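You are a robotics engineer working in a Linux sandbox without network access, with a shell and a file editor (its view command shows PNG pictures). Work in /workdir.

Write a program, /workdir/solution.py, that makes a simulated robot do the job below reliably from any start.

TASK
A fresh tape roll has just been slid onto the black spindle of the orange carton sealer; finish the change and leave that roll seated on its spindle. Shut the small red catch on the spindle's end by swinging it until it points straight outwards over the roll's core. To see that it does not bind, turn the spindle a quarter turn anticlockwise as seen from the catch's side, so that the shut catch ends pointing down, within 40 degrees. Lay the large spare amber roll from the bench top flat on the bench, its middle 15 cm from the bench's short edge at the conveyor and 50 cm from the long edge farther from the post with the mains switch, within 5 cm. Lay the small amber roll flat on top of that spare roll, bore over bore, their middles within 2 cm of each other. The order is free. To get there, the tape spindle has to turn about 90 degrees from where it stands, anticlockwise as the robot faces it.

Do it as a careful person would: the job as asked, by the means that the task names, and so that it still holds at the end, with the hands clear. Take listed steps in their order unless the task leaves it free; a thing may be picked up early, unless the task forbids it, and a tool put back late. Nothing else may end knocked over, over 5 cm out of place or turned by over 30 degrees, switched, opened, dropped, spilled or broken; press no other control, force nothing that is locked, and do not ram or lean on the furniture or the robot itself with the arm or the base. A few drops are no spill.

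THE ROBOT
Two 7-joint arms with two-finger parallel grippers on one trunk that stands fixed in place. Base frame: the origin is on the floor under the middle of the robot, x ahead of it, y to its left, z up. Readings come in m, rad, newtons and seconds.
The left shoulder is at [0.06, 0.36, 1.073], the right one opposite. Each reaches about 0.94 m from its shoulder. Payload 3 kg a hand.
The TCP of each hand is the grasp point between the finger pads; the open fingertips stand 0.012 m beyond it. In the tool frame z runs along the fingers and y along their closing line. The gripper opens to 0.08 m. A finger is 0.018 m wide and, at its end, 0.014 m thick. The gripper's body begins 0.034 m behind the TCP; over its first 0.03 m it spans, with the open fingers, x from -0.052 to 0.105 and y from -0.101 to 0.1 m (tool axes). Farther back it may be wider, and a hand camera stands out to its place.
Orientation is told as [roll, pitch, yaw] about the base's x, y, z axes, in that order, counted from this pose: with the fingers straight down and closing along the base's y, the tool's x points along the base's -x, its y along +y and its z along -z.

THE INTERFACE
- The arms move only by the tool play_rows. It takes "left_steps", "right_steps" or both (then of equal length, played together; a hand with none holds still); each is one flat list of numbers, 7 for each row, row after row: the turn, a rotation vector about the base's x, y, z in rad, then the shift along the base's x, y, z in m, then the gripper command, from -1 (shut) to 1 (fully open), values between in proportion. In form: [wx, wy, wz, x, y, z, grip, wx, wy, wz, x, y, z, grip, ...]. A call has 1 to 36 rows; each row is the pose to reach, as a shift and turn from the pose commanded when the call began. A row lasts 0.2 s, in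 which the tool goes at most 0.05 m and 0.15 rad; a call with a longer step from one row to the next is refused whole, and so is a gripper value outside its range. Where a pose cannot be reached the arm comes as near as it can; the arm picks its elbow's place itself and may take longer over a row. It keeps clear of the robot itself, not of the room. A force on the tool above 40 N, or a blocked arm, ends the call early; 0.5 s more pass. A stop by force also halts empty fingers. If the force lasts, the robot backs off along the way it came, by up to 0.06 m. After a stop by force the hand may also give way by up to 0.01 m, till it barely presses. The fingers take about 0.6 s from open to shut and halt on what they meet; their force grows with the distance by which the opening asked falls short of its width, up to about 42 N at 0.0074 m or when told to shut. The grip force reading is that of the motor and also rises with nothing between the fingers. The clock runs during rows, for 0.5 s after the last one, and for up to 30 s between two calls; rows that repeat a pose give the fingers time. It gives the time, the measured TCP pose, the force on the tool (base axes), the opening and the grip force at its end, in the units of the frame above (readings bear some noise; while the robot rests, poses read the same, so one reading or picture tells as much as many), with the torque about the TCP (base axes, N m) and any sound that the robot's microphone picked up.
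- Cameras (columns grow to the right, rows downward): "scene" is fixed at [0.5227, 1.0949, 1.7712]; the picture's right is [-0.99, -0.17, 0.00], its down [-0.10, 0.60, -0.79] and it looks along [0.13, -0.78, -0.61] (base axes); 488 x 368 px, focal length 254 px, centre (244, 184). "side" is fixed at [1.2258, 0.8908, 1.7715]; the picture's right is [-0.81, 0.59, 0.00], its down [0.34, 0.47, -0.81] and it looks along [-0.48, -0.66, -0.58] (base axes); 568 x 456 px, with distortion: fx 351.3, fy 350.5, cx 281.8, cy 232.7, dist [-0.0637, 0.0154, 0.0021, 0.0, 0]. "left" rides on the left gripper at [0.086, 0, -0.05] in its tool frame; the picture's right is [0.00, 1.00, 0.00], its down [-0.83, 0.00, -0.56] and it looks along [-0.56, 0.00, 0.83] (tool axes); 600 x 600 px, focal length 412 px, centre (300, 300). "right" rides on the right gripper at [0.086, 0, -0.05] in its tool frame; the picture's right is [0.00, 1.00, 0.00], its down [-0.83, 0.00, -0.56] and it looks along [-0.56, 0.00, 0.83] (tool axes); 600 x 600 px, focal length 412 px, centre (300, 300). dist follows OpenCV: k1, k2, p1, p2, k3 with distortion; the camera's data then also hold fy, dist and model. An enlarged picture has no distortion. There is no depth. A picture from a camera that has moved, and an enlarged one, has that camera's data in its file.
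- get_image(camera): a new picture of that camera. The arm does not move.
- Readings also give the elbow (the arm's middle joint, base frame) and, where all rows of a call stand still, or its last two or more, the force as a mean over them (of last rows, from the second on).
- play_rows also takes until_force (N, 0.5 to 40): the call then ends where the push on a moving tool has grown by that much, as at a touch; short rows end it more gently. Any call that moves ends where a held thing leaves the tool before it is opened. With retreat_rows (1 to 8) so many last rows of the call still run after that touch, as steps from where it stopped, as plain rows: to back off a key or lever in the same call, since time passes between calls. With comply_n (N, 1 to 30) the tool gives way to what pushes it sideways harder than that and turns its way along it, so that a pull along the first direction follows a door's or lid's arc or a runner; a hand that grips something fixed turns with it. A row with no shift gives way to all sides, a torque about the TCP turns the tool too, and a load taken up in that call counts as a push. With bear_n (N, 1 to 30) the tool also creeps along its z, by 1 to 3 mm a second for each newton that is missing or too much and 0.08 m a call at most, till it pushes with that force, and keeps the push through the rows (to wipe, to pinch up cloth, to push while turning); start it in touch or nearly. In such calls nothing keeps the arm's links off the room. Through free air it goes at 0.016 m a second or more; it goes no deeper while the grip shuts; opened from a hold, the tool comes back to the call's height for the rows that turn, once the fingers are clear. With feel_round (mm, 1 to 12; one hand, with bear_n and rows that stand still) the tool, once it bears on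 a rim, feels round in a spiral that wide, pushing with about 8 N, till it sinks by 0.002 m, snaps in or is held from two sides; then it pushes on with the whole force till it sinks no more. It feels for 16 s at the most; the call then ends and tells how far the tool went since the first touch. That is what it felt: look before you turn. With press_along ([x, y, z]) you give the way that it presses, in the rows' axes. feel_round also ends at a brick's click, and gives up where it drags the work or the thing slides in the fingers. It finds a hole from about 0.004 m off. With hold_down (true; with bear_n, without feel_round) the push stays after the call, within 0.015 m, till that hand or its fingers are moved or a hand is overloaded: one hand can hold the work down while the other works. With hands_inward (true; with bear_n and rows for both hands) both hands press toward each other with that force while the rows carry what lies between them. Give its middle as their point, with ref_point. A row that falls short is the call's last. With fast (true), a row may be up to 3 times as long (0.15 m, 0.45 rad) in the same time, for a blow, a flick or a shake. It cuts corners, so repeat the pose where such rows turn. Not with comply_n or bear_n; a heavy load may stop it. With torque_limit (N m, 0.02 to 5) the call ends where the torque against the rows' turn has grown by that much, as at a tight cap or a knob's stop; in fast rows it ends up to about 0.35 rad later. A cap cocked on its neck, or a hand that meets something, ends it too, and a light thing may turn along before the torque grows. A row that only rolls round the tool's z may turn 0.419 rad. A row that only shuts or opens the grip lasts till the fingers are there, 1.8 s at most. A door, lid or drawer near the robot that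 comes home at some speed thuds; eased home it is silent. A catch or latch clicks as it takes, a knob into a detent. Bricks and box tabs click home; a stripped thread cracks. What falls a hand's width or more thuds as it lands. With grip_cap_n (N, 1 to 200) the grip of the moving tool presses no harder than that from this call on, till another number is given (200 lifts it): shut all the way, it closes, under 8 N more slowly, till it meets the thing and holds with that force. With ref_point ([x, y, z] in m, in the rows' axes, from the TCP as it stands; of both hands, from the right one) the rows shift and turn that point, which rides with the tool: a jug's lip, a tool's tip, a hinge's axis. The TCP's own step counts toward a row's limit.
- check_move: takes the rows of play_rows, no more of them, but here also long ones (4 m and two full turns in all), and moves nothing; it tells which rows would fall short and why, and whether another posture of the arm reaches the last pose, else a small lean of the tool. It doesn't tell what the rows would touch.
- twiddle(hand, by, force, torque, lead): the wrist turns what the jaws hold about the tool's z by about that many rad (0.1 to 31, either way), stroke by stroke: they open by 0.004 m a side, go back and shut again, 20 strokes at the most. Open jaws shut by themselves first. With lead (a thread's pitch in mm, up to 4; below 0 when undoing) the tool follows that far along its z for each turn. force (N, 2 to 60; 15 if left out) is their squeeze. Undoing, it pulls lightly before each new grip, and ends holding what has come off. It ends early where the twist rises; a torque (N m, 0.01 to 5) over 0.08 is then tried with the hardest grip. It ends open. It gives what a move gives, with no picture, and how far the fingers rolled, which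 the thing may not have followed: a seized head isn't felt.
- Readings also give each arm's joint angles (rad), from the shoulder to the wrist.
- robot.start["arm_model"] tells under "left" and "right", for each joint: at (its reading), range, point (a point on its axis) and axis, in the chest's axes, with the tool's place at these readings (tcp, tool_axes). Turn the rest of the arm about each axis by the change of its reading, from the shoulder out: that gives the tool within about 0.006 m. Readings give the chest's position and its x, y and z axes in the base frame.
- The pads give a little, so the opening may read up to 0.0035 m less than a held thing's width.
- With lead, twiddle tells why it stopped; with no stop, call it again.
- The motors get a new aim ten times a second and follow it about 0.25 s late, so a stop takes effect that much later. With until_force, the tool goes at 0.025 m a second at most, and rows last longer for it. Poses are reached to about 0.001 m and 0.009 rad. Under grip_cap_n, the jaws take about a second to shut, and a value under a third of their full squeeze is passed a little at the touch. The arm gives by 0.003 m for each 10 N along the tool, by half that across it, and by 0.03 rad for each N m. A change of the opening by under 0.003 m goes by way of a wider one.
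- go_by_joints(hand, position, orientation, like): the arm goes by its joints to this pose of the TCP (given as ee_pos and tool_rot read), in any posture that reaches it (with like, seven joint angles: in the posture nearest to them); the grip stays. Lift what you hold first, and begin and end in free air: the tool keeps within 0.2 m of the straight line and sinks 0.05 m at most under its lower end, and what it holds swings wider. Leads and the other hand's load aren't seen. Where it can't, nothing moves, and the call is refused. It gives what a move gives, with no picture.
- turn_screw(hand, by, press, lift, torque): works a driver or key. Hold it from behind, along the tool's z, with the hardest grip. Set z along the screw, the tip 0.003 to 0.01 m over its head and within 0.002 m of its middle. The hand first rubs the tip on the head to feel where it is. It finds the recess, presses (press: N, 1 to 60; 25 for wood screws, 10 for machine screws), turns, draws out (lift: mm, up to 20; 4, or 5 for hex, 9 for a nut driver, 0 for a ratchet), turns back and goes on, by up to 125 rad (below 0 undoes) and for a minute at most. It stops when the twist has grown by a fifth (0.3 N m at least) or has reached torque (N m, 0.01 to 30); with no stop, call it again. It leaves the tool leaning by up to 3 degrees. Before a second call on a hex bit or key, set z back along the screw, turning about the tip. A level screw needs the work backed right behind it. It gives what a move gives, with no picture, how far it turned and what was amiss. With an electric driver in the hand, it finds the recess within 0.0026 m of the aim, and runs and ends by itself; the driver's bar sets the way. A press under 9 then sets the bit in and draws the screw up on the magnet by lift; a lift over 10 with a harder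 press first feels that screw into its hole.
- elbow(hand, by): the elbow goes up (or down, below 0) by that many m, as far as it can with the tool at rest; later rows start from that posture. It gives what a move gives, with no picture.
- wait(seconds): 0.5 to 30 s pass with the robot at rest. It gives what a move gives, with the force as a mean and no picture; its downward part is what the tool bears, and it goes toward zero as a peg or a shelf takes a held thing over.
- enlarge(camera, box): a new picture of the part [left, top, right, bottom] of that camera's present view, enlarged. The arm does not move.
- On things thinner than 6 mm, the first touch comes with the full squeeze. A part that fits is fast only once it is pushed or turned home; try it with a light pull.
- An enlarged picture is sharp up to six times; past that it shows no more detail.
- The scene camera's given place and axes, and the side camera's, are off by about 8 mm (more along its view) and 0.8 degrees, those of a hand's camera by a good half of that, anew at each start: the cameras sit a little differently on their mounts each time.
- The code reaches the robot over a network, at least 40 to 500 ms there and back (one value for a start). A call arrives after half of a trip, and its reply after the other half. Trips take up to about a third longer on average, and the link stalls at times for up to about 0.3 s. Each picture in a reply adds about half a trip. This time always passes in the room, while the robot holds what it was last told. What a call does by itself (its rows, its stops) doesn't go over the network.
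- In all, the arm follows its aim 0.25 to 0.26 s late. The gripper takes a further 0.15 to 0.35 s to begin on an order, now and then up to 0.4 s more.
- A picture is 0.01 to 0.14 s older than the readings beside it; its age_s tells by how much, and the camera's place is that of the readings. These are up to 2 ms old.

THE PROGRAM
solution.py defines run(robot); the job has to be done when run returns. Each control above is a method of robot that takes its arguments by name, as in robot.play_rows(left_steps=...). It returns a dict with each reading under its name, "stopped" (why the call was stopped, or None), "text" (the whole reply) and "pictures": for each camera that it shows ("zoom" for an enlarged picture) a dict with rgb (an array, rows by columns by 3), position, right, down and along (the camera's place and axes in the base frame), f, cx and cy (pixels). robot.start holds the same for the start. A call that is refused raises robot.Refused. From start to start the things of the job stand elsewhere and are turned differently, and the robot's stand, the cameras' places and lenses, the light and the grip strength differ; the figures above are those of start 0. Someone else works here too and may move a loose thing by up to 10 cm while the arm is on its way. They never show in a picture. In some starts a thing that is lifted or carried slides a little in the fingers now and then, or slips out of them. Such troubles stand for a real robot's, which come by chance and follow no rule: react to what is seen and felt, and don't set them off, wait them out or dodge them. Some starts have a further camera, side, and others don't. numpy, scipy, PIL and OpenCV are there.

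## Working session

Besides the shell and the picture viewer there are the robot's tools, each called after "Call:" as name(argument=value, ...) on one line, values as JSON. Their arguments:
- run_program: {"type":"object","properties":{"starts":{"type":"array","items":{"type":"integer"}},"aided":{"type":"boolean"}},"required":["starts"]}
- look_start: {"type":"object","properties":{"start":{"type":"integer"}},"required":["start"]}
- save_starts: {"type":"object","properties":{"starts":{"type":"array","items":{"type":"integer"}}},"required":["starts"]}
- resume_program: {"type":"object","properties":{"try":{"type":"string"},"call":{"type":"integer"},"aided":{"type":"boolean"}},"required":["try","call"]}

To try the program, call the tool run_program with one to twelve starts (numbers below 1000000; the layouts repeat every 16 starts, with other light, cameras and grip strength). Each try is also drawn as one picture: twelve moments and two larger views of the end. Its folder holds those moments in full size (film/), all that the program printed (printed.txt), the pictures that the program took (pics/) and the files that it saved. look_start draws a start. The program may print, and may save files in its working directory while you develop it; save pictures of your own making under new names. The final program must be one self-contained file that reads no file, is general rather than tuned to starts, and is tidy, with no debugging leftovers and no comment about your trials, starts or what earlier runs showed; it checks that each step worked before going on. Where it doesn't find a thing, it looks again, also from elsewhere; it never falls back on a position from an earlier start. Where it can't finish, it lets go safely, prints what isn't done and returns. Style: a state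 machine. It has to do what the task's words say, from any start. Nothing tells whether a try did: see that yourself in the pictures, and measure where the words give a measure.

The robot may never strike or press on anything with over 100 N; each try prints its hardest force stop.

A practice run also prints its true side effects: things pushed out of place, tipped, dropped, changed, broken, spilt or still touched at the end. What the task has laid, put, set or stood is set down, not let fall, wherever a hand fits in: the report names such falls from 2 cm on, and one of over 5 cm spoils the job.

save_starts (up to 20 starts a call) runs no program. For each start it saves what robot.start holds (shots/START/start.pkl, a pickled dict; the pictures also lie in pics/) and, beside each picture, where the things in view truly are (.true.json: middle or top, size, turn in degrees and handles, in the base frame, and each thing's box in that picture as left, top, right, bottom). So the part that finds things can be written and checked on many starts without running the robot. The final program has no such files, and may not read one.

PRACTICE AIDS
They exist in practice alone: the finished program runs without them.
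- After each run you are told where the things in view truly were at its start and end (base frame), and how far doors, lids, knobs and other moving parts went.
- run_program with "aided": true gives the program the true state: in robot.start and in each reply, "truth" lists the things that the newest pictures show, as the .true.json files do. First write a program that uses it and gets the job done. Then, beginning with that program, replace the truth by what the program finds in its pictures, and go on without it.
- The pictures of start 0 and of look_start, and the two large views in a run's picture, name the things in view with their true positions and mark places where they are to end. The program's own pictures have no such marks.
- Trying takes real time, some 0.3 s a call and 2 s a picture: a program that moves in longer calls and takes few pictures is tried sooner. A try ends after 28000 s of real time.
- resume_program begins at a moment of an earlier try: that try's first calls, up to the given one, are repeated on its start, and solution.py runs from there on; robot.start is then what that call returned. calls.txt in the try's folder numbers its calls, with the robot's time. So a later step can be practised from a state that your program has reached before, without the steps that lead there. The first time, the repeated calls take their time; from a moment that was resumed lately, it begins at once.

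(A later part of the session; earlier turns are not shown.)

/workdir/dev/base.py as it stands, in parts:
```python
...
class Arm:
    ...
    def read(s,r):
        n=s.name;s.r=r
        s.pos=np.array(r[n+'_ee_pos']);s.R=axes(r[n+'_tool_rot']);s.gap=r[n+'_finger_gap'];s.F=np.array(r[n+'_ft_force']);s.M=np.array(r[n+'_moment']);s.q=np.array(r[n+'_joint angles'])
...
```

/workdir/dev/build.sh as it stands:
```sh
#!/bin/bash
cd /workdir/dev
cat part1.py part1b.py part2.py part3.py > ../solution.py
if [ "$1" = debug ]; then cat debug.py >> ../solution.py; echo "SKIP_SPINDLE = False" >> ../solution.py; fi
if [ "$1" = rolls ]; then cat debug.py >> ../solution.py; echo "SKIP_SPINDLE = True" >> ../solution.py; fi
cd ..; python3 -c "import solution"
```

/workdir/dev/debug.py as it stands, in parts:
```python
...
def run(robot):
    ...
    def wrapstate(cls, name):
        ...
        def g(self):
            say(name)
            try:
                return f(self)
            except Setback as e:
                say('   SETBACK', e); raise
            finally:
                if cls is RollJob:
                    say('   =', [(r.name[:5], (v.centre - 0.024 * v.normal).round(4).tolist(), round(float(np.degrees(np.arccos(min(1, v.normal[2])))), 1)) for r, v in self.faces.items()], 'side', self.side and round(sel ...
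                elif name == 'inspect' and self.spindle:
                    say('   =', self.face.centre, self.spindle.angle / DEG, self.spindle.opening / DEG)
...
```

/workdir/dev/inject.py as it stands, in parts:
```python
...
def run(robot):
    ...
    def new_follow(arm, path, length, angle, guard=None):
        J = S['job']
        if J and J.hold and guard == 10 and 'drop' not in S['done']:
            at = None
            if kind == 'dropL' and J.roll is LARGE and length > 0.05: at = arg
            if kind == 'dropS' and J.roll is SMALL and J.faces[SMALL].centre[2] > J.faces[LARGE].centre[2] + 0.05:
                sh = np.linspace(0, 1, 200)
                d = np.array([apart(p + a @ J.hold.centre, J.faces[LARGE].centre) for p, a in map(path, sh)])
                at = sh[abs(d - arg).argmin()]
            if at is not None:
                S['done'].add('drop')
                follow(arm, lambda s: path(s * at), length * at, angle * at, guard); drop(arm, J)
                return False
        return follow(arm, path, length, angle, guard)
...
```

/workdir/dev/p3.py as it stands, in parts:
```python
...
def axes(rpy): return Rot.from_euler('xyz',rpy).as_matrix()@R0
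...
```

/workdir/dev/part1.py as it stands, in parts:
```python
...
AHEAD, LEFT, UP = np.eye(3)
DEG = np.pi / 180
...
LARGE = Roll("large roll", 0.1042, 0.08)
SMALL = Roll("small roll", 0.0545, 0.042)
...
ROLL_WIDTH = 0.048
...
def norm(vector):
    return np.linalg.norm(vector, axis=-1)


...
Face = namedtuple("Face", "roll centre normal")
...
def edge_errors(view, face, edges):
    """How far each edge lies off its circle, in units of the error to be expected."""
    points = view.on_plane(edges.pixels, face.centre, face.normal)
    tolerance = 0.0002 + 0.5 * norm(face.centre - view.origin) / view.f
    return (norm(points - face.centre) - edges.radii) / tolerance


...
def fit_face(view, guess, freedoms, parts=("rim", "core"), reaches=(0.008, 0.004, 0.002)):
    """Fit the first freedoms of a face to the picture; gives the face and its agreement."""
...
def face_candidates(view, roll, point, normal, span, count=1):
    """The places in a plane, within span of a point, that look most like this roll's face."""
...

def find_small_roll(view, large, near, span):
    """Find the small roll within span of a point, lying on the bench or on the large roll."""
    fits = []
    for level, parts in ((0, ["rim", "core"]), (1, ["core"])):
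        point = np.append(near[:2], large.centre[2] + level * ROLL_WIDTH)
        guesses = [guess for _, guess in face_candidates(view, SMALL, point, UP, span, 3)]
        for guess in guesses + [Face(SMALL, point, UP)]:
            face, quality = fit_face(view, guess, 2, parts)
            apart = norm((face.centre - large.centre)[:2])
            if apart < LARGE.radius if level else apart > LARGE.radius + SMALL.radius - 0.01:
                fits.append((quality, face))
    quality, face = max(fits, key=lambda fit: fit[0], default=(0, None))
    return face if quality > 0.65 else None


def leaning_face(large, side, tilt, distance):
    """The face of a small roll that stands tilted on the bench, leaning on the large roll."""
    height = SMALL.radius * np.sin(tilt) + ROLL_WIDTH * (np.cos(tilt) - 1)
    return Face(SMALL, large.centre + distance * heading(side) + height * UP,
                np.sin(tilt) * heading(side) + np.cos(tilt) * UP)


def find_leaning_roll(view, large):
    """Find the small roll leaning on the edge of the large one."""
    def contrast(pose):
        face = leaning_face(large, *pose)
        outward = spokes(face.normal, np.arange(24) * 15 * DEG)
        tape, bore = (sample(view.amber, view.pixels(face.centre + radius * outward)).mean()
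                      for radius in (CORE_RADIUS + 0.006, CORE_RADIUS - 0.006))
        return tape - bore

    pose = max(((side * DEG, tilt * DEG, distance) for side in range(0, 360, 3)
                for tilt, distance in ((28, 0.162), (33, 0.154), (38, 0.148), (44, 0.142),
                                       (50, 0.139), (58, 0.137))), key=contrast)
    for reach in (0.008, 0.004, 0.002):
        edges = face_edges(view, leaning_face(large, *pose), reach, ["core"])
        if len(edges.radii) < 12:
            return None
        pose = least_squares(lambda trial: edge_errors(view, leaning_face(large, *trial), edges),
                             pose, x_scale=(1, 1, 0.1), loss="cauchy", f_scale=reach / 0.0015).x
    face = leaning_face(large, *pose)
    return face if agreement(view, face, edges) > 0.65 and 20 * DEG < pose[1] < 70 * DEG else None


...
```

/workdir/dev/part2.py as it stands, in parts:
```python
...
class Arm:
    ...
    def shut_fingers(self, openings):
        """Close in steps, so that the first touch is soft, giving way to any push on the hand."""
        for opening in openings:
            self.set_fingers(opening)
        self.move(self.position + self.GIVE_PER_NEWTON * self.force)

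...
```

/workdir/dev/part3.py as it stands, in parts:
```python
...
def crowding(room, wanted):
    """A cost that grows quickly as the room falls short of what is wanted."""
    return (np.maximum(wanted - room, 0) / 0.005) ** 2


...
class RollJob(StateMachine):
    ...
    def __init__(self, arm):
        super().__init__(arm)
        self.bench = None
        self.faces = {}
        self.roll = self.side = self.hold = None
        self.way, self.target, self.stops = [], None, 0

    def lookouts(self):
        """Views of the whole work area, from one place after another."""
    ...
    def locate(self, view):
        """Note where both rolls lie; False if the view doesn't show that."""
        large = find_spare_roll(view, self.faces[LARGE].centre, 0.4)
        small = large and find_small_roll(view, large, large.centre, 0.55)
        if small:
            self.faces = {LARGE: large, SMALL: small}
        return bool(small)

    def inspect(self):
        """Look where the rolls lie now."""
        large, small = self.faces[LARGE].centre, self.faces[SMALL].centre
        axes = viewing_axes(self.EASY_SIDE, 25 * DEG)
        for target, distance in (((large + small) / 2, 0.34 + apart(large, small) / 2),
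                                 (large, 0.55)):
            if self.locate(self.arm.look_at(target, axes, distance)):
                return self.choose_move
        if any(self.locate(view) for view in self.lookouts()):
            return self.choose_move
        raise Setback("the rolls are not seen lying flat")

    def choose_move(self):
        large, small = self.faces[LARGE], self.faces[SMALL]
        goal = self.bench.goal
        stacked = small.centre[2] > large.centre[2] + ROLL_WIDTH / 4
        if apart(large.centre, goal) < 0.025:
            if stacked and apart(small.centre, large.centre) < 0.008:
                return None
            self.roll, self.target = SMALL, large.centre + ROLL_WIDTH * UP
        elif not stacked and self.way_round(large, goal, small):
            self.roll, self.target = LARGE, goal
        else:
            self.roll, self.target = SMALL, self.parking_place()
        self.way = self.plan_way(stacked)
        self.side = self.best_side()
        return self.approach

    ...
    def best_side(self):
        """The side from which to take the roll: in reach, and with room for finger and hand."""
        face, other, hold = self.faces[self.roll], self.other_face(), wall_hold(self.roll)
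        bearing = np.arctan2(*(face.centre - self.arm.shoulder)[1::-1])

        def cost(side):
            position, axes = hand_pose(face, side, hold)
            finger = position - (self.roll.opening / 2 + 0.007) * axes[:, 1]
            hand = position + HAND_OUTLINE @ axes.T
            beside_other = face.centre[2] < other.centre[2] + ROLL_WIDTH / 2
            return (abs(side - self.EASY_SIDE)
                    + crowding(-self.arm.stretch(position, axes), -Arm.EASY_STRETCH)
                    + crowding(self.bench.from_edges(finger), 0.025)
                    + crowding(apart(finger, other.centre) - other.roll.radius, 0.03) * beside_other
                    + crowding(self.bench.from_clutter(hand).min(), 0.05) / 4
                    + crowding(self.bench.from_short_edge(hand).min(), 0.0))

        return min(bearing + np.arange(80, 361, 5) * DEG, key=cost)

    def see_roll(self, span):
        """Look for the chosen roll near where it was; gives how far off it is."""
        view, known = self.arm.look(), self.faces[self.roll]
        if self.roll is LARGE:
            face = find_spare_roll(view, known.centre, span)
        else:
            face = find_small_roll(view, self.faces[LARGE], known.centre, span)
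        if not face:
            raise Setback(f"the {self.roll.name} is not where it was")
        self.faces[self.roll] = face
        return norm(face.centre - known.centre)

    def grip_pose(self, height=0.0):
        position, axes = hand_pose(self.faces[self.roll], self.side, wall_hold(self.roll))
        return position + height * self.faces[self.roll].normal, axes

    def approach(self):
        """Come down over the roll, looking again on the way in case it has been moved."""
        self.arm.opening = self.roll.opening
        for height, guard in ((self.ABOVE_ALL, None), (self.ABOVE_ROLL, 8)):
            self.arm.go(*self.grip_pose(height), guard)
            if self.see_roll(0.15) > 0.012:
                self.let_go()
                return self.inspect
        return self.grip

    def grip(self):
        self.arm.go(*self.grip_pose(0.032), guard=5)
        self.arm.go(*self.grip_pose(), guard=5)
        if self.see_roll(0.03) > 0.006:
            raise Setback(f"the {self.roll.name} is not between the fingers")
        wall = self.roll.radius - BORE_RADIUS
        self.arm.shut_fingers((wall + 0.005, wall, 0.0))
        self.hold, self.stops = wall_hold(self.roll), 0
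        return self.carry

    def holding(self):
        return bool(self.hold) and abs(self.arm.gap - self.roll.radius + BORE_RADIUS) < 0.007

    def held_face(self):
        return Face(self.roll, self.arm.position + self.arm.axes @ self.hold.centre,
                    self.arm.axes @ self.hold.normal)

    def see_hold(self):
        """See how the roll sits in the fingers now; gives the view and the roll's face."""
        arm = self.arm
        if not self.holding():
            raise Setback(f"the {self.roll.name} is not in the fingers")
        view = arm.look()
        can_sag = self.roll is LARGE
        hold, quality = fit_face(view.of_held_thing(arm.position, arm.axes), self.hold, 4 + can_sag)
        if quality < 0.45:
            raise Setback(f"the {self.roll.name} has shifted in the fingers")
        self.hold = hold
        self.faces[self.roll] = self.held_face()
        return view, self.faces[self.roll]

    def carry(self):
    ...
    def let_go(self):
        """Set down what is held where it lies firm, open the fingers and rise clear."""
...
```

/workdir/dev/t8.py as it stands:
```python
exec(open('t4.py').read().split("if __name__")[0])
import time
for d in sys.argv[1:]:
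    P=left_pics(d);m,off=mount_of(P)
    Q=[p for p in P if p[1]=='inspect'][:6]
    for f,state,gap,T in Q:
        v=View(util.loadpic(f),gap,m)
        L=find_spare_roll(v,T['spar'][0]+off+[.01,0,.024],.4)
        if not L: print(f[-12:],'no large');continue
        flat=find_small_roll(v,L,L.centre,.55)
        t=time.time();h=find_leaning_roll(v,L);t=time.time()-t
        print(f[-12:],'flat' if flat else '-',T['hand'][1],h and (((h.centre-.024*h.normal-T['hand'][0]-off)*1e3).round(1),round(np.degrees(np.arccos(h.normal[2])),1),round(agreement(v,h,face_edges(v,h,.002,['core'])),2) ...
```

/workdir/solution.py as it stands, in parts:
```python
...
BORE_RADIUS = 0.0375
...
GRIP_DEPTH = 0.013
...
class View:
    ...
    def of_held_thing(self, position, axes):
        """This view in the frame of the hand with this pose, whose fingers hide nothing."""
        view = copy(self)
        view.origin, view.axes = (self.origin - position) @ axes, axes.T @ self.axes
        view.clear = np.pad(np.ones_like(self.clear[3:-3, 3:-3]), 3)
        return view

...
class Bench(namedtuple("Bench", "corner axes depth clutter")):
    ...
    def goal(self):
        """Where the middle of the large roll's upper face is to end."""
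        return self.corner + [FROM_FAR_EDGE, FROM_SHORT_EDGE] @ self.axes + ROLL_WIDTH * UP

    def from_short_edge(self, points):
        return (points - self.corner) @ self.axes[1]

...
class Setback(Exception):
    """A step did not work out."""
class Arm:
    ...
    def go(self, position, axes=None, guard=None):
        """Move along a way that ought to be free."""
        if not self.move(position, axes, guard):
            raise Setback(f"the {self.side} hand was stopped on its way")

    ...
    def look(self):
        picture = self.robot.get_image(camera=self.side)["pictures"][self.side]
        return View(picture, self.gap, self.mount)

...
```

```bash
cd /workdir/dev && python3 - <<'EOF'
def sub(s,a,b):
    assert s.count(a)==1,(a,s.count(a))
    return s.replace(a,b)
s=open('part1.py').read()
s=sub(s,'''def leaning_face(large, side, tilt, distance):
    """The face of a small roll that stands tilted on the bench, leaning on the large roll."""
    height''','''def leaning_face(large, side, tilt, sunk):
    """The face of a small roll that leans on the large one, whose edge has sunk into its bore."""
    foot = LARGE.radius + ROLL_WIDTH / np.tan(tilt) - sunk
    distance = foot - SMALL.radius * np.cos(tilt) + ROLL_WIDTH * np.sin(tilt)
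    height''')
s=sub(s,'''    pose = max(((side * DEG, tilt * DEG, distance) for side in range(0, 360, 3)
                for tilt, distance in ((28, 0.162), (33, 0.154), (38, 0.148), (44, 0.142),
                                       (50, 0.139), (58, 0.137))), key=contrast)
''','''    pose = max(((side * DEG, tilt * DEG, 0.004) for side in range(0, 360, 3)
                for tilt in (28, 31, 34, 38, 43, 50, 58)), key=contrast)
''')
open('part1.py','w').write(s)
s=open('part3.py').read()
s=sub(s,'''        small = large and find_small_roll(view, large, large.centre, 0.55)
''','''        small = large and (find_small_roll(view, large) or find_leaning_roll(view, large))
''')
s=sub(s,'"the rolls are not seen lying flat"','"the two rolls are not both seen"')
a=s.index("    def see_roll");b=s.index("    def grip_pose")
s=s[:a]+'''    def see_roll(self, tolerance):
        """Check that the chosen roll still lies where it was, and note its exact place."""
        known = self.faces[self.roll]
        parts = ["rim" if self.roll is LARGE else "core"]
        face, quality = fit_face(self.arm.look(), known, 2, parts)
        if quality < 0.65 or norm(face.centre - known.centre) > tolerance:
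            raise Setback(f"the {self.roll.name} is not where it was")
        self.faces[self.roll] = face

'''+s[b:]
s=sub(s,'''        for height, guard in ((self.ABOVE_ALL, None), (self.ABOVE_ROLL, 8)):
            self.arm.go(*self.grip_pose(height), guard)
            if self.see_roll(0.15) > 0.012:
                self.let_go()
                return self.inspect
''','''        self.tried_sides.append(self.side)
        for height, guard in ((self.ABOVE_ALL, None), (self.ABOVE_ROLL, 8)):
            self.arm.go(*self.grip_pose(height), guard)
            self.see_roll(0.012)
''')
s=sub(s,'''        if self.see_roll(0.03) > 0.006:
            raise Setback(f"the {self.roll.name} is not between the fingers")
''','''        self.see_roll(0.006)
''')
s=sub(s,'''        self.way, self.target, self.stops = [], None, 0
''','''        self.way, self.target, self.stops = [], None, 0
        self.tried_sides = []
''')
s=sub(s,'''            return (abs(side - self.EASY_SIDE)
''','''            return (abs(side - self.EASY_SIDE) + 5 * axes[2, 2]
                    + sum(abs(side - tried) < 20 * DEG for tried in self.tried_sides)
''')
s=sub(s,'''                    + crowding(self.bench.from_short_edge(hand).min(), 0.0))
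''','''                    + crowding(self.bench.from_short_edge(hand).min(), 0.0)
                    + crowding(hand[:, 2].min() - self.bench.goal[2], 0.03))
''')
s=sub(s,'''        """The side from which to take the roll: in reach, and with room for finger and hand."""
''','''        """The side from which to take the roll: in reach, with the hand upright, with room for
        finger and hand, and away from sides that have just been tried in vain."""
''')
s=sub(s,'''        self.hold = hold
        self.faces[self.roll] = self.held_face()
        return view, self.faces[self.roll]
''','''        self.hold = hold
        return view, self.held_face()
''')
s=sub(s,'''        self.let_go()
        self.faces[self.roll] = Face(self.roll, self.target, UP)
        return self.inspect
''','''        self.let_go()
        self.tried_sides = []
        return self.inspect
''')
s=sub(s,'''        self.hold = None
        if self.bench:''','''        if self.hold:
            place = np.append(self.held_face().centre[:2], self.bench.goal[2])
            self.faces[self.roll], self.hold = Face(self.roll, place, UP), None
        if self.bench:''')
open('part3.py','w').write(s)
s=open('part1.py').read()
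a=s.index("def find_small_roll");b=s.index("def leaning_face")
s=s[:a]+'''def find_small_roll(view, large):
    """Find the small roll lying flat on the bench or on the large roll."""
    fits = []
    for level, parts in ((0, ["rim", "core"]), (1, ["core"])):
        point = large.centre + level * ROLL_WIDTH * UP
        guesses = [guess for _, guess in face_candidates(view, SMALL, point, UP, 0.55, 3)]
        for guess in guesses + [Face(SMALL, point, UP)]:
            face, quality = fit_face(view, guess, 2, parts)
            apart = norm((face.centre - large.centre)[:2])
            if apart < LARGE.radius if level else apart > LARGE.radius + SMALL.radius - 0.01:
                fits.append((quality, face))
    quality, face = max(fits, key=lambda fit: fit[0], default=(0, None))
    return face if quality > 0.65 else None


'''+s[b:]
open('part1.py','w').write(s)
s=open('inject.py').read()
s=sub(s,"J.faces[SMALL].centre[2] > J.faces[LARGE]","J.held_face().centre[2] > J.faces[LARGE]")
open('inject.py','w').write(s)
s=open('debug.py').read()
s=sub(s,"for r, v in self.faces.items()]","for r, v in {**self.faces, **({self.roll: self.held_face()} if self.hold else {})}.items()]")
open('debug.py','w').write(s)
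EOF
sed -i 's/find_small_roll(v,L,L.centre,.55)/find_small_roll(v,L)/' t8.py; python3 t8.py ../runs/018_start4 ../runs/018_start5 | cut -c1-100 | tail -8
./build.sh rolls; cat inject.py >> ../solution.py; cat >> ../solution.py <<'EOF'
SCENARIOS = {635: ('dropL', .5), 733: ('dropS', .11), 751: ('dropS', .135), 712: ('stale', (-.05, .015)), 612: ('dropS', .15), 721: ('dropS', .103)}
EOF
```

```text
098_left.png - 44 (array([ 2. , -0.6,  0.7]), np.float64(45.6), np.float64(1.0)) 0.25
100_left.png - 44 (array([ 1.7,  0.7, -5.4]), np.float64(32.6), np.float64(1.0)) 0.29
054_left.png flat 0 None 0.3
089_left.png - 37 (array([-0.2, -0.3,  0.3]), np.float64(37.6), np.float64(1.0)) 0.23
091_left.png - 37 (array([-0.2, -0.4,  0.5]), np.float64(38.0), np.float64(1.0)) 0.22
094_left.png - 37 (array([ 0.8, -0.5, -0.3]), np.float64(36.5), np.float64(1.0)) 0.23
096_left.png - 37 (array([0.8, 0. , 1. ]), np.float64(39.0), np.float64(1.0)) 0.28
098_left.png - 37 (array([ 0.7,  0.2, -3. ]), np.float64(31.5), np.float64(1.0)) 0.23
```

Call:
run_program(starts=[0,4,5,11,15,13], aided=true)

```text
start 0: the program ran to its end; ended at 219 s after 96 calls; force stops 0; side effects: none; picture: runs/019_start0/film.png
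truly, at the start (base frame, m): tape roll catch middle [0.775, -0.358, 1.318], turned to 100.0 degrees (shut 0.0, open 120.0); tape spindle middle [0.824, -0.379, 1.311], turned to 0.0 degrees (shut 0.0, open 360.0); spare machine tape roll middle [0.635, 0.425, 0.74], turned -23.0 degrees; hand tape roll middle [0.666, 0.633, 0.74], turned -2.0 degrees; mains isolator middle [0.267, 0.07, 1.125], turned to 45.0 degrees (shut -45.0, open 45.0)
truly, at the end (base frame, m): tape roll catch middle [0.775, -0.358, 1.318], turned to 100.0 degrees (shut 0.0, open 120.0); tape spindle middle [0.824, -0.379, 1.311], turned to 0.0 degrees (shut 0.0, open 360.0); spare machine tape roll middle [0.878, 0.468, 0.74], turned 0.0 degrees; hand tape roll middle [0.878, 0.466, 0.788], turned 1.0 degrees; steel roller middle [0.804, 0.28, 0.691], turned to 0.0 degrees (shut 0.0, open 360.0); steel roller middle [0.804, 0.215, 0.691], turned to 0.0 degrees (shut 0.0, open 360.0)
truly, parts that move: tape roll catch turns from 0 (shut) to 120 (open) degrees: 100 at the start, 100 to 100 on the way, 100 at the end; tape spindle turns from 0 (shut) to 360 (open) degrees: 0 at the start, 0 to 0 on the way, 0 at the end; mains isolator turns from -45 (shut) to 45 (open) degrees: 45 at the start, 45 to 45 on the way, 45 at the end; steel roller turns from 0 (shut) to 360 (open) degrees: 0 at the start, 0 to 0 on the way, 0 at the end; steel roller turns from 0 (shut) to 360 (open) degrees: 0 at the start, 0 to 0 on the way, 0 at the end; steel roller turns from 0 (shut) to 360 (open) degrees: 0 at the start, 0 to 0 on the way, 0 at the end; steel roller turns from 0 (shut) to 360 (open) degrees: 0 at the start, 0 to 0 on the way, 0 at the end; steel roller turns from 0 (shut) to 360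 (open) degrees: 0 at the start, 0 to 0 on the way, 0 at the end
scenario dropL 0.5
carry: the large roll is not in the fingers

start 4: the program ran to its end; ended at 201 s after 96 calls; force stops 0; side effects: none; picture: runs/019_start4/film.png
truly, at the start (base frame, m): tape roll catch middle [0.825, -0.359, 1.318], turned to 100.0 degrees (shut 0.0, open 120.0); tape spindle middle [0.874, -0.379, 1.311], turned to 0.0 degrees (shut 0.0, open 360.0); spare machine tape roll middle [0.733, 0.422, 0.74], turned 54.0 degrees; hand tape roll middle [0.654, 0.664, 0.74], turned 69.0 degrees
truly, at the end (base frame, m): tape roll catch middle [0.825, -0.359, 1.318], turned to 100.0 degrees (shut 0.0, open 120.0); tape spindle middle [0.874, -0.379, 1.311], turned to 0.0 degrees (shut 0.0, open 360.0); spare machine tape roll middle [0.928, 0.465, 0.74], turned 54.0 degrees; hand tape roll middle [0.927, 0.465, 0.788], turned -38.0 degrees; steel roller middle [0.854, 0.28, 0.691], turned to 0.0 degrees (shut 0.0, open 360.0); steel roller middle [0.854, 0.215, 0.691], turned to 0.0 degrees (shut 0.0, open 360.0)
truly, parts that move: tape roll catch turns from 0 (shut) to 120 (open) degrees: 100 at the start, 100 to 100 on the way, 100 at the end; tape spindle turns from 0 (shut) to 360 (open) degrees: 0 at the start, 0 to 0 on the way, 0 at the end; steel roller turns from 0 (shut) to 360 (open) degrees: 0 at the start, 0 to 0 on the way, 0 at the end; steel roller turns from 0 (shut) to 360 (open) degrees: 0 at the start, 0 to 0 on the way, 0 at the end; steel roller turns from 0 (shut) to 360 (open) degrees: 0 at the start, 0 to 0 on the way, 0 at the end; steel roller turns from 0 (shut) to 360 (open) degrees: 0 at the start, 0 to 0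 on the way, 0 at the end; steel roller turns from 0 (shut) to 360 (open) degrees: 0 at the start, 0 to 0 on the way, 0 at the end; main switch turns from -45 (shut) to 45 (open) degrees: 45 at the start, 45 to 45 on the way, 45 at the end
scenario dropS 0.11
carry: the small roll is not in the fingers

start 5: the program ran to its end; ended at 194 s after 97 calls; force stops 0; side effects: none; picture: runs/019_start5/film.png
truly, at the start (base frame, m): tape roll catch middle [0.775, -0.409, 1.318], turned to 100.0 degrees (shut 0.0, open 120.0); tape spindle middle [0.824, -0.429, 1.311], turned to 0.0 degrees (shut 0.0, open 360.0); spare machine tape roll middle [0.751, 0.445, 0.74], turned 180.0 degrees; hand tape roll middle [0.628, 0.674, 0.74], turned 52.0 degrees; mains isolator middle [0.267, 0.02, 1.125], turned to 45.0 degrees (shut -45.0, open 45.0)
truly, at the end (base frame, m): tape roll catch middle [0.775, -0.409, 1.318], turned to 100.0 degrees (shut 0.0, open 120.0); tape spindle middle [0.824, -0.429, 1.311], turned to 0.0 degrees (shut 0.0, open 360.0); spare machine tape roll middle [0.877, 0.417, 0.74], turned 179.0 degrees; hand tape roll middle [0.876, 0.412, 0.788], turned -23.0 degrees; steel roller middle [0.804, 0.23, 0.691], turned to 0.0 degrees (shut 0.0, open 360.0); steel roller middle [0.804, 0.165, 0.691], turned to 0.0 degrees (shut 0.0, open 360.0)
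truly, parts that move: tape roll catch turns from 0 (shut) to 120 (open) degrees: 100 at the start, 100 to 100 on the way, 100 at the end; tape spindle turns from 0 (shut) to 360 (open) degrees: 0 at the start, 0 to 0 on the way, 0 at the end; mains isolator turns from -45 (shut) to 45 (open) degrees: 45 at the start, 45 to 45 on the way, 45 at the end; steel roller turns from 0 (shut) to 360 (open) degrees: 0 at the start, 0 to 0 on the way, 0 at the end; steel roller turns from 0 (shut) to 360 (open) degrees: 0 at the start, 0 to 0 on the way, 0 at the end; steel roller turns from 0 (shut) to 360 (open) degrees: 0 at the start, 0 to 0 on the way, 0 at the end; steel roller turns from 0 (shut) to 360 (open) degrees: 0 at the start, 0 to 0 on the way, 0 at the end; main switch turns from -45 (shut) to 45 (open) degrees: 45 at the start, 45 to 45 on the way, 45 at the end
scenario dropS 0.135
carry: the small roll is not in the fingers

start 11: the program ran to its end; ended at 163 s after 80 calls; force stops 0; side effects: none; picture: runs/019_start11/film.png
truly, at the start (base frame, m): tape roll catch middle [0.775, -0.409, 1.318], turned to 100.0 degrees (shut 0.0, open 120.0); tape spindle middle [0.824, -0.429, 1.311], turned to 0.0 degrees (shut 0.0, open 360.0); spare machine tape roll middle [0.712, 0.459, 0.74], turned -160.0 degrees; hand tape roll middle [0.611, 0.708, 0.74], turned 164.0 degrees
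truly, at the end (base frame, m): tape roll catch middle [0.775, -0.409, 1.318], turned to 100.0 degrees (shut 0.0, open 120.0); tape spindle middle [0.824, -0.429, 1.311], turned to 0.0 degrees (shut 0.0, open 360.0); spare machine tape roll middle [0.875, 0.415, 0.74], turned -140.0 degrees; hand tape roll middle [0.875, 0.414, 0.788], turned 152.0 degrees; steel roller middle [0.804, 0.23, 0.691], turned to 0.0 degrees (shut 0.0, open 360.0); steel roller middle [0.804, 0.165, 0.691], turned to 0.0 degrees (shut 0.0, open 360.0)
truly, parts that move: tape roll catch turns from 0 (shut) to 120 (open) degrees: 100 at the start, 100 to 100 on the way, 100 at the end; tape spindle turns from 0 (shut) to 360 (open) degrees: 0 at the start, 0 to 0 on the way, 0 at the end; steel roller turns from 0 (shut) to 360 (open) degrees: 0 at the start, 0 to 0 on the way, 0 at the end; steel roller turns from 0 (shut) to 360 (open) degrees: 0 at the start, 0 to 0 on the way, 0 at the end; steel roller turns from 0 (shut) to 360 (open) degrees: 0 at the start, 0 to 0 on the way, 0 at the end; steel roller turns from 0 (shut) to 360 (open) degrees: 0 at the start, 0 to 0 on the way, 0 at the end; steel roller turns from 0 (shut) to 360 (open) degrees: 0 at the start, 0 to 0 on the way, 0 at the end; main switch turns from -45 (shut) to 45 (open) degrees: 45 at the start, 45 to 45 on the way, 45 at the end
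scenario stale (-0.05, 0.015)
approach: the large roll is not where it was
approach: the small roll is not where it was

start 15: the program ran to its end; ended at 247 s after 102 calls; force stops 0; side effects: none; picture: runs/019_start15/film.png
truly, at the start (base frame, m): tape roll catch middle [0.775, -0.409, 1.318], turned to 100.0 degrees (shut 0.0, open 120.0); tape spindle middle [0.824, -0.429, 1.311], turned to 0.0 degrees (shut 0.0, open 360.0); spare machine tape roll middle [0.612, 0.368, 0.74], turned -104.0 degrees; hand tape roll middle [0.539, 0.618, 0.74], turned 70.0 degrees; mains isolator middle [0.267, 0.02, 1.125], turned to 45.0 degrees (shut -45.0, open 45.0)
truly, at the end (base frame, m): tape roll catch middle [0.775, -0.409, 1.318], turned to 100.0 degrees (shut 0.0, open 120.0); tape spindle middle [0.824, -0.429, 1.311], turned to 0.0 degrees (shut 0.0, open 360.0); spare machine tape roll middle [0.876, 0.415, 0.74], turned -98.0 degrees; hand tape roll middle [0.872, 0.415, 0.788], turned -134.0 degrees; steel roller middle [0.804, 0.23, 0.691], turned to 0.0 degrees (shut 0.0, open 360.0); steel roller middle [0.804, 0.165, 0.691], turned to 0.0 degrees (shut 0.0, open 360.0)
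truly, parts that move: tape roll catch turns from 0 (shut) to 120 (open) degrees: 100 at the start, 100 to 100 on the way, 100 at the end; tape spindle turns from 0 (shut) to 360 (open) degrees: 0 at the start, 0 to 0 on the way, 0 at the end; mains isolator turns from -45 (shut) to 45 (open) degrees: 45 at the start, 45 to 45 on the way, 45 at the end; steel roller turns from 0 (shut) to 360 (open) degrees: 0 at the start, 0 to 0 on the way, 0 at the end; steel roller turns from 0 (shut) to 360 (open) degrees: 0 at the start, 0 to 0 on the way, 0 at the end; steel roller turns from 0 (shut) to 360 (open) degrees: 0 at the start, 0 to 0 on the way, 0 at the end; steel roller turns from 0 (shut) to 360 (open) degrees: 0 at the start, 0 to 0 on the way, 0 at the end; main switch turns from -45 (shut) to 45 (open) degrees: 45 at the start, 45 to 45 on the way, 45 at the end
scenario dropS 0.15
carry: the small roll is not in the fingers

start 13: the program ran to its end; ended at 202 s after 96 calls; force stops 0; side effects: none; picture: runs/019_start13/film.png
truly, at the start (base frame, m): tape roll catch middle [0.775, -0.408, 1.318], turned to 100.0 degrees (shut 0.0, open 120.0); tape spindle middle [0.824, -0.429, 1.311], turned to 0.0 degrees (shut 0.0, open 360.0); spare machine tape roll middle [0.721, 0.423, 0.74], turned -3.0 degrees; hand tape roll middle [0.758, 0.695, 0.74], turned -173.0 degrees; mains isolator middle [0.267, 0.02, 1.125], turned to 45.0 degrees (shut -45.0, open 45.0)
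truly, at the end (base frame, m): tape roll catch middle [0.775, -0.408, 1.318], turned to 100.0 degrees (shut 0.0, open 120.0); tape spindle middle [0.824, -0.429, 1.311], turned to 0.0 degrees (shut 0.0, open 360.0); spare machine tape roll middle [0.879, 0.416, 0.74], turned -3.0 degrees; hand tape roll middle [0.879, 0.415, 0.788], turned 119.0 degrees; steel roller middle [0.804, 0.23, 0.691], turned to 0.0 degrees (shut 0.0, open 360.0); steel roller middle [0.804, 0.165, 0.691], turned to 0.0 degrees (shut 0.0, open 360.0)
truly, parts that move: tape roll catch turns from 0 (shut) to 120 (open) degrees: 100 at the start, 100 to 100 on the way, 100 at the end; tape spindle turns from 0 (shut) to 360 (open) degrees: 0 at the start, 0 to 0 on the way, 0 at the end; mains isolator turns from -45 (shut) to 45 (open) degrees: 45 at the start, 45 to 45 on the way, 45 at the end; steel roller turns from 0 (shut) to 360 (open) degrees: 0 at the start, 0 to 0 on the way, 0 at the end; steel roller turns from 0 (shut) to 360 (open) degrees: 0 at the start, 0 to 0 on the way, 0 at the end; steel roller turns from 0 (shut) to 360 (open) degrees: 0 at the start, 0 to 0 on the way, 0 at the end; steel roller turns from 0 (shut) to 360 (open) degrees: 0 at the start, 0 to 0 on the way, 0 at the end; main switch turns from -45 (shut) to 45 (open) degrees: 45 at the start, 45 to 45 on the way, 45 at the end
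scenario dropS 0.103
carry: the small roll is not in the fingers
```

```bash
cd /workdir/dev && python3 - <<'EOF'
def sub(s,a,b):
    assert s.count(a)==1,(a,s.count(a))
    return s.replace(a,b)
s=open('part3.py').read()
s=sub(s,"        if quality < 0.45:\n","        if quality < 0.45 or hold.centre @ hold.normal < GRIP_DEPTH / 4:\n")
open('part3.py','w').write(s)
EOF
./build.sh; awk 'length>100{print FILENAME": "FNR}' ../solution.py; python3 -m pyflakes ../solution.py 2>&1 | head -5; sed -n '/def inspect/,$p' part3.py | sed -n '/def best_side/,/^def run/p'
python3 - <<'EOF'
import glob,numpy as np
for d in sorted(glob.glob('/workdir/runs/01[34]_*')):
    first={};mx=0;st=''
    for l in open(d+'/log.txt'):
        if not l.startswith(' '): st=l.strip()
        if l.strip().startswith('pic'):
            for n,c,t in eval(l.strip()[4:]):
                first.setdefault(n,np.array(c))
                if n.startswith('hand') and st in('measure_bench','measure_roll'): mx=max(mx,np.linalg.norm(c-first[n]))
    print(d[-9:],round(mx,3),end='; ')
EOF
```

```text
python3.13: No module named pyflakes
    def best_side(self):
        """The side from which to take the roll: in reach, with the hand upright, with room for
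        finger and hand, and away from sides that have just been tried in vain."""
        face, other, hold = self.faces[self.roll], self.other_face(), wall_hold(self.roll)
        bearing = np.arctan2(*(face.centre - self.arm.shoulder)[1::-1])

        def cost(side):
            position, axes = hand_pose(face, side, hold)
            finger = position - (self.roll.opening / 2 + 0.007) * axes[:, 1]
            hand = position + HAND_OUTLINE @ axes.T
            beside_other = face.centre[2] < other.centre[2] + ROLL_WIDTH / 2
            return (abs(side - self.EASY_SIDE) + 5 * axes[2, 2]
                    + sum(abs(side - tried) < 20 * DEG for tried in self.tried_sides)
                    + crowding(-self.arm.stretch(position, axes), -Arm.EASY_STRETCH)
                    + crowding(self.bench.from_edges(finger), 0.025)
                    + crowding(apart(finger, other.centre) - other.roll.radius, 0.03) * beside_other
                    + crowding(self.bench.from_clutter(hand).min(), 0.05) / 4
                    + crowding(self.bench.from_short_edge(hand).min(), 0.0)
                    + crowding(hand[:, 2].min() - self.bench.goal[2], 0.03))

        return min(bearing + np.arange(80, 361, 5) * DEG, key=cost)

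    def see_roll(self, tolerance):
        """Check that the chosen roll still lies where it was, and note its exact place."""
        known = self.faces[self.roll]
        parts = ["rim" if self.roll is LARGE else "core"]
        face, quality = fit_face(self.arm.look(), known, 2, parts)
        if quality < 0.65 or norm(face.centre - known.centre) > tolerance:
            raise Setback(f"the {self.roll.name} is not where it was")
        self.faces[self.roll] = face

    def grip_pose(self, height=0.0):
        position, axes = hand_pose(self.faces[self.roll], self.side, wall_hold(self.roll))
        return position + height * self.faces[self.roll].normal, axes

    def approach(self):
        """Come down over the roll, looking again on the way in case it has been moved."""
        self.arm.opening = self.roll.opening
        self.tried_sides.append(self.side)
        for height, guard in ((self.ABOVE_ALL, None), (self.ABOVE_ROLL, 8)):
            self.arm.go(*self.grip_pose(height), guard)
            self.see_roll(0.012)
        return self.grip

    def grip(self):
        self.arm.go(*self.grip_pose(0.032), guard=5)
        self.arm.go(*self.grip_pose(), guard=5)
        self.see_roll(0.006)
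        wall = self.roll.radius - BORE_RADIUS
        self.arm.shut_fingers((wall + 0.005, wall, 0.0))
        self.hold, self.stops = wall_hold(self.roll), 0
        return self.carry

    def holding(self):
        return bool(self.hold) and abs(self.arm.gap - self.roll.radius + BORE_RADIUS) < 0.007

    def held_face(self):
        return Face(self.roll, self.arm.position + self.arm.axes @ self.hold.centre,
                    self.arm.axes @ self.hold.normal)

    def see_hold(self):
        """See how the roll sits in the fingers now; gives the view and the roll's face."""
        arm = self.arm
        if not self.holding():
            raise Setback(f"the {self.roll.name} is not in the fingers")
        view = arm.look()
        can_sag = self.roll is LARGE
        hold, quality = fit_face(view.of_held_thing(arm.position, arm.axes), self.hold, 4 + can_sag)
        if quality < 0.45 or hold.centre @ hold.normal < GRIP_DEPTH / 4:
            raise Setback(f"the {self.roll.name} has shifted in the fingers")
        self.hold = hold
        return view, self.held_face()

    def carry(self):
        """One step of the way: level the roll at the next point's height, or travel there."""
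        view, face = self.see_hold()
        if not self.way:
            return self.set_down if self.over_target(view, face) else self.carry
        point, start_side = self.way[0], self.side
        travel = abs(point[2] - face.centre[2]) < 0.006 and face.normal[2] > np.cos(5 * DEG)
        shift = (point - face.centre) * (1 if travel else UP)
        swing = (self.EASY_SIDE - start_side) * travel

        def path(share):
            normal = unit(face.normal + share * (UP - face.normal))
            return hand_pose(Face(self.roll, face.centre + share * shift, normal),
                             start_side + share * swing, self.hold)

        arrived = self.arm.follow(path, norm(shift) + abs(swing) * norm(self.hold.centre),
                                  abs(swing) + norm(UP - face.normal), 10 if travel else 25)
        self.side += wrap(np.arctan2(*-self.arm.axes[1::-1, 1]) - self.side)
        self.stops += not arrived
        if self.stops > 3:
            raise Setback(f"the {self.roll.name} keeps meeting something")
        if arrived and travel:
            self.way.pop(0)
        return self.carry

    def over_target(self, view, face):
        """Whether the roll hangs over where it is to lie; if not, the way leads on to there."""
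        if self.target[2] > self.faces[LARGE].centre[2] + ROLL_WIDTH / 2:
            large = find_spare_roll(view, self.faces[LARGE].centre, 0.12)
            if not large:
                raise Setback("the large roll is not under the small one")
            self.faces[LARGE], self.target = large, large.centre + ROLL_WIDTH * UP
        if apart(face.centre, self.target) > 0.004 or face.normal[2] < np.cos(5 * DEG):
            self.way = [np.append(self.target[:2], self.target[2] + self.LIFT)]
        return not self.way

    def set_down(self):
        self.let_go()
        self.tried_sides = []
        return self.inspect

    def let_go(self):
        """Set down what is held where it lies firm, open the fingers and rise clear."""
        arm = self.arm
        if self.holding():
            to_large = self.faces[LARGE].centre - self.held_face().centre
            if (self.roll is SMALL and to_large[2] < -ROLL_WIDTH
                    and 0.02 < norm(to_large[:2]) < LARGE.radius + SMALL.radius):
                arm.move(arm.position + to_large * [1, 1, 0], guard=10)
            weight = max(-arm.force[2], 0)
            if not arm.move(arm.position - 0.1 * UP, guard=float(4 + 0.3 * weight)):
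                arm.move(arm.position - (0.0005 + 0.0003 * max(-arm.force[2], 0)) * UP)
            arm.set_fingers(self.roll.opening)
        if self.hold:
            place = np.append(self.held_face().centre[:2], self.bench.goal[2])
            self.faces[self.roll], self.hold = Face(self.roll, place, UP), None
        if self.bench:
            rise = self.bench.goal[2] + self.ABOVE_ALL - 0.02 - arm.position[2]
            if rise > 0.06:
                arm.go(arm.position + 0.05 * UP, guard=15)
                arm.go(arm.position + (rise - 0.05) * UP)
        arm.opening = FULL_GAP

    def recover(self):
        self.let_go()
        return self.inspect if self.bench else self.begin


def run(robot):
3_start10 0; 3_start14 0; 3_start15 0; 13_start2 0; 13_start6 0; 13_start8 0; 14_start0 0; 14_start1 0; 4_start11 0; 4_start12 0; 4_start13 0; 4_start15 0; 4_start17 0; 14_start3 0; 14_start4 0; 14_start5 0; 14_start7 0; 14_start9 0; 
```

```bash
cd /workdir/dev && python3 - <<'EOF'
def sub(s,a,b):
    assert s.count(a)==1,(a,s.count(a))
    return s.replace(a,b)
s=open('part3.py').read()
s=sub(s,'''    def holding(self):
        return bool(self.hold) and abs(self.arm.gap - self.roll.radius + BORE_RADIUS) < 0.007

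''','')
s=sub(s,"        if not self.holding():\n","        if abs(arm.gap - (self.roll.radius - BORE_RADIUS)) > 0.007:\n")
s=sub(s,"        if self.holding():\n","        if self.hold and arm.gap > 0.004:\n")
s=sub(s,'''        can_sag = self.roll is LARGE
        hold, quality = fit_face(view.of_held_thing(arm.position, arm.axes), self.hold, 4 + can_sag)
''','''        freedoms = 5 if self.roll is LARGE else 4  # Only the heavy roll can sag between the pads.
        hold, quality = fit_face(view.of_held_thing(arm.position, arm.axes), self.hold, freedoms)
''')
s=sub(s,'''    def grip(self):
''','''    def grip(self):
        """Lower one finger into the bore and the other outside, and close them on the wall."""
''')
s=sub(s,'''    def choose_move(self):
''','''    def choose_move(self):
        """Choose which roll goes where next; the small one is put aside if it is in the way."""
''')
open('part3.py','w').write(s)
s=open('part2.py').read()
s=sub(s,"so that the first touch is soft, giving way to any push on the hand.","so that the first touch is soft, then give way to any push on the hand.")
open('part2.py','w').write(s)
EOF
./build.sh; awk 'length>100{print "long: "FNR}' ../solution.py; python3 - <<'EOF'
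import ast,re
src=open('/workdir/solution.py').read();t=ast.parse(src)
names=set()
for n in ast.walk(t):
    if isinstance(n,(ast.FunctionDef,ast.ClassDef)): names.add(n.name)
    if isinstance(n,ast.Name) and isinstance(n.ctx,ast.Store): names.add(n.id)
    if isinstance(n,ast.alias): names.add(n.asname or n.name)
    if isinstance(n,ast.Attribute) and isinstance(n.ctx,ast.Store): names.add(n.attr)
print('used once:',[n for n in names if len(re.findall(r'\b'+n+r'\b',src))<2])
print([l for l in src.split('\n') if re.search(r'open\(|truth|debug|start \d|trial|TODO',l)])
EOF
```

```text
long: 594
used once: []
['        pose = least_squares(lambda trial: edge_errors(view, leaning_face(large, *trial), edges),']
```

```bash
cd /workdir/dev && python3 - <<'EOF'
s=open('part2.py').read()
s=s.replace("Close in steps, so that the first touch is soft, then give way to any push on the hand.","Close in steps, for a soft first touch, then give way to any push on the hand.")
open('part2.py','w').write(s)
s=open('part1.py').read()
s=s.replace("lambda trial: edge_errors(view, leaning_face(large, *trial), edges)","lambda guess: edge_errors(view, leaning_face(large, *guess), edges)")
open('part1.py','w').write(s)
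EOF
./build.sh; awk 'length>100{print "long: "FNR}' ../solution.py; md5sum ../solution.py
```

```text
a149ab4a5a91d238c6a7973e6a6d52c6  ../solution.py
```

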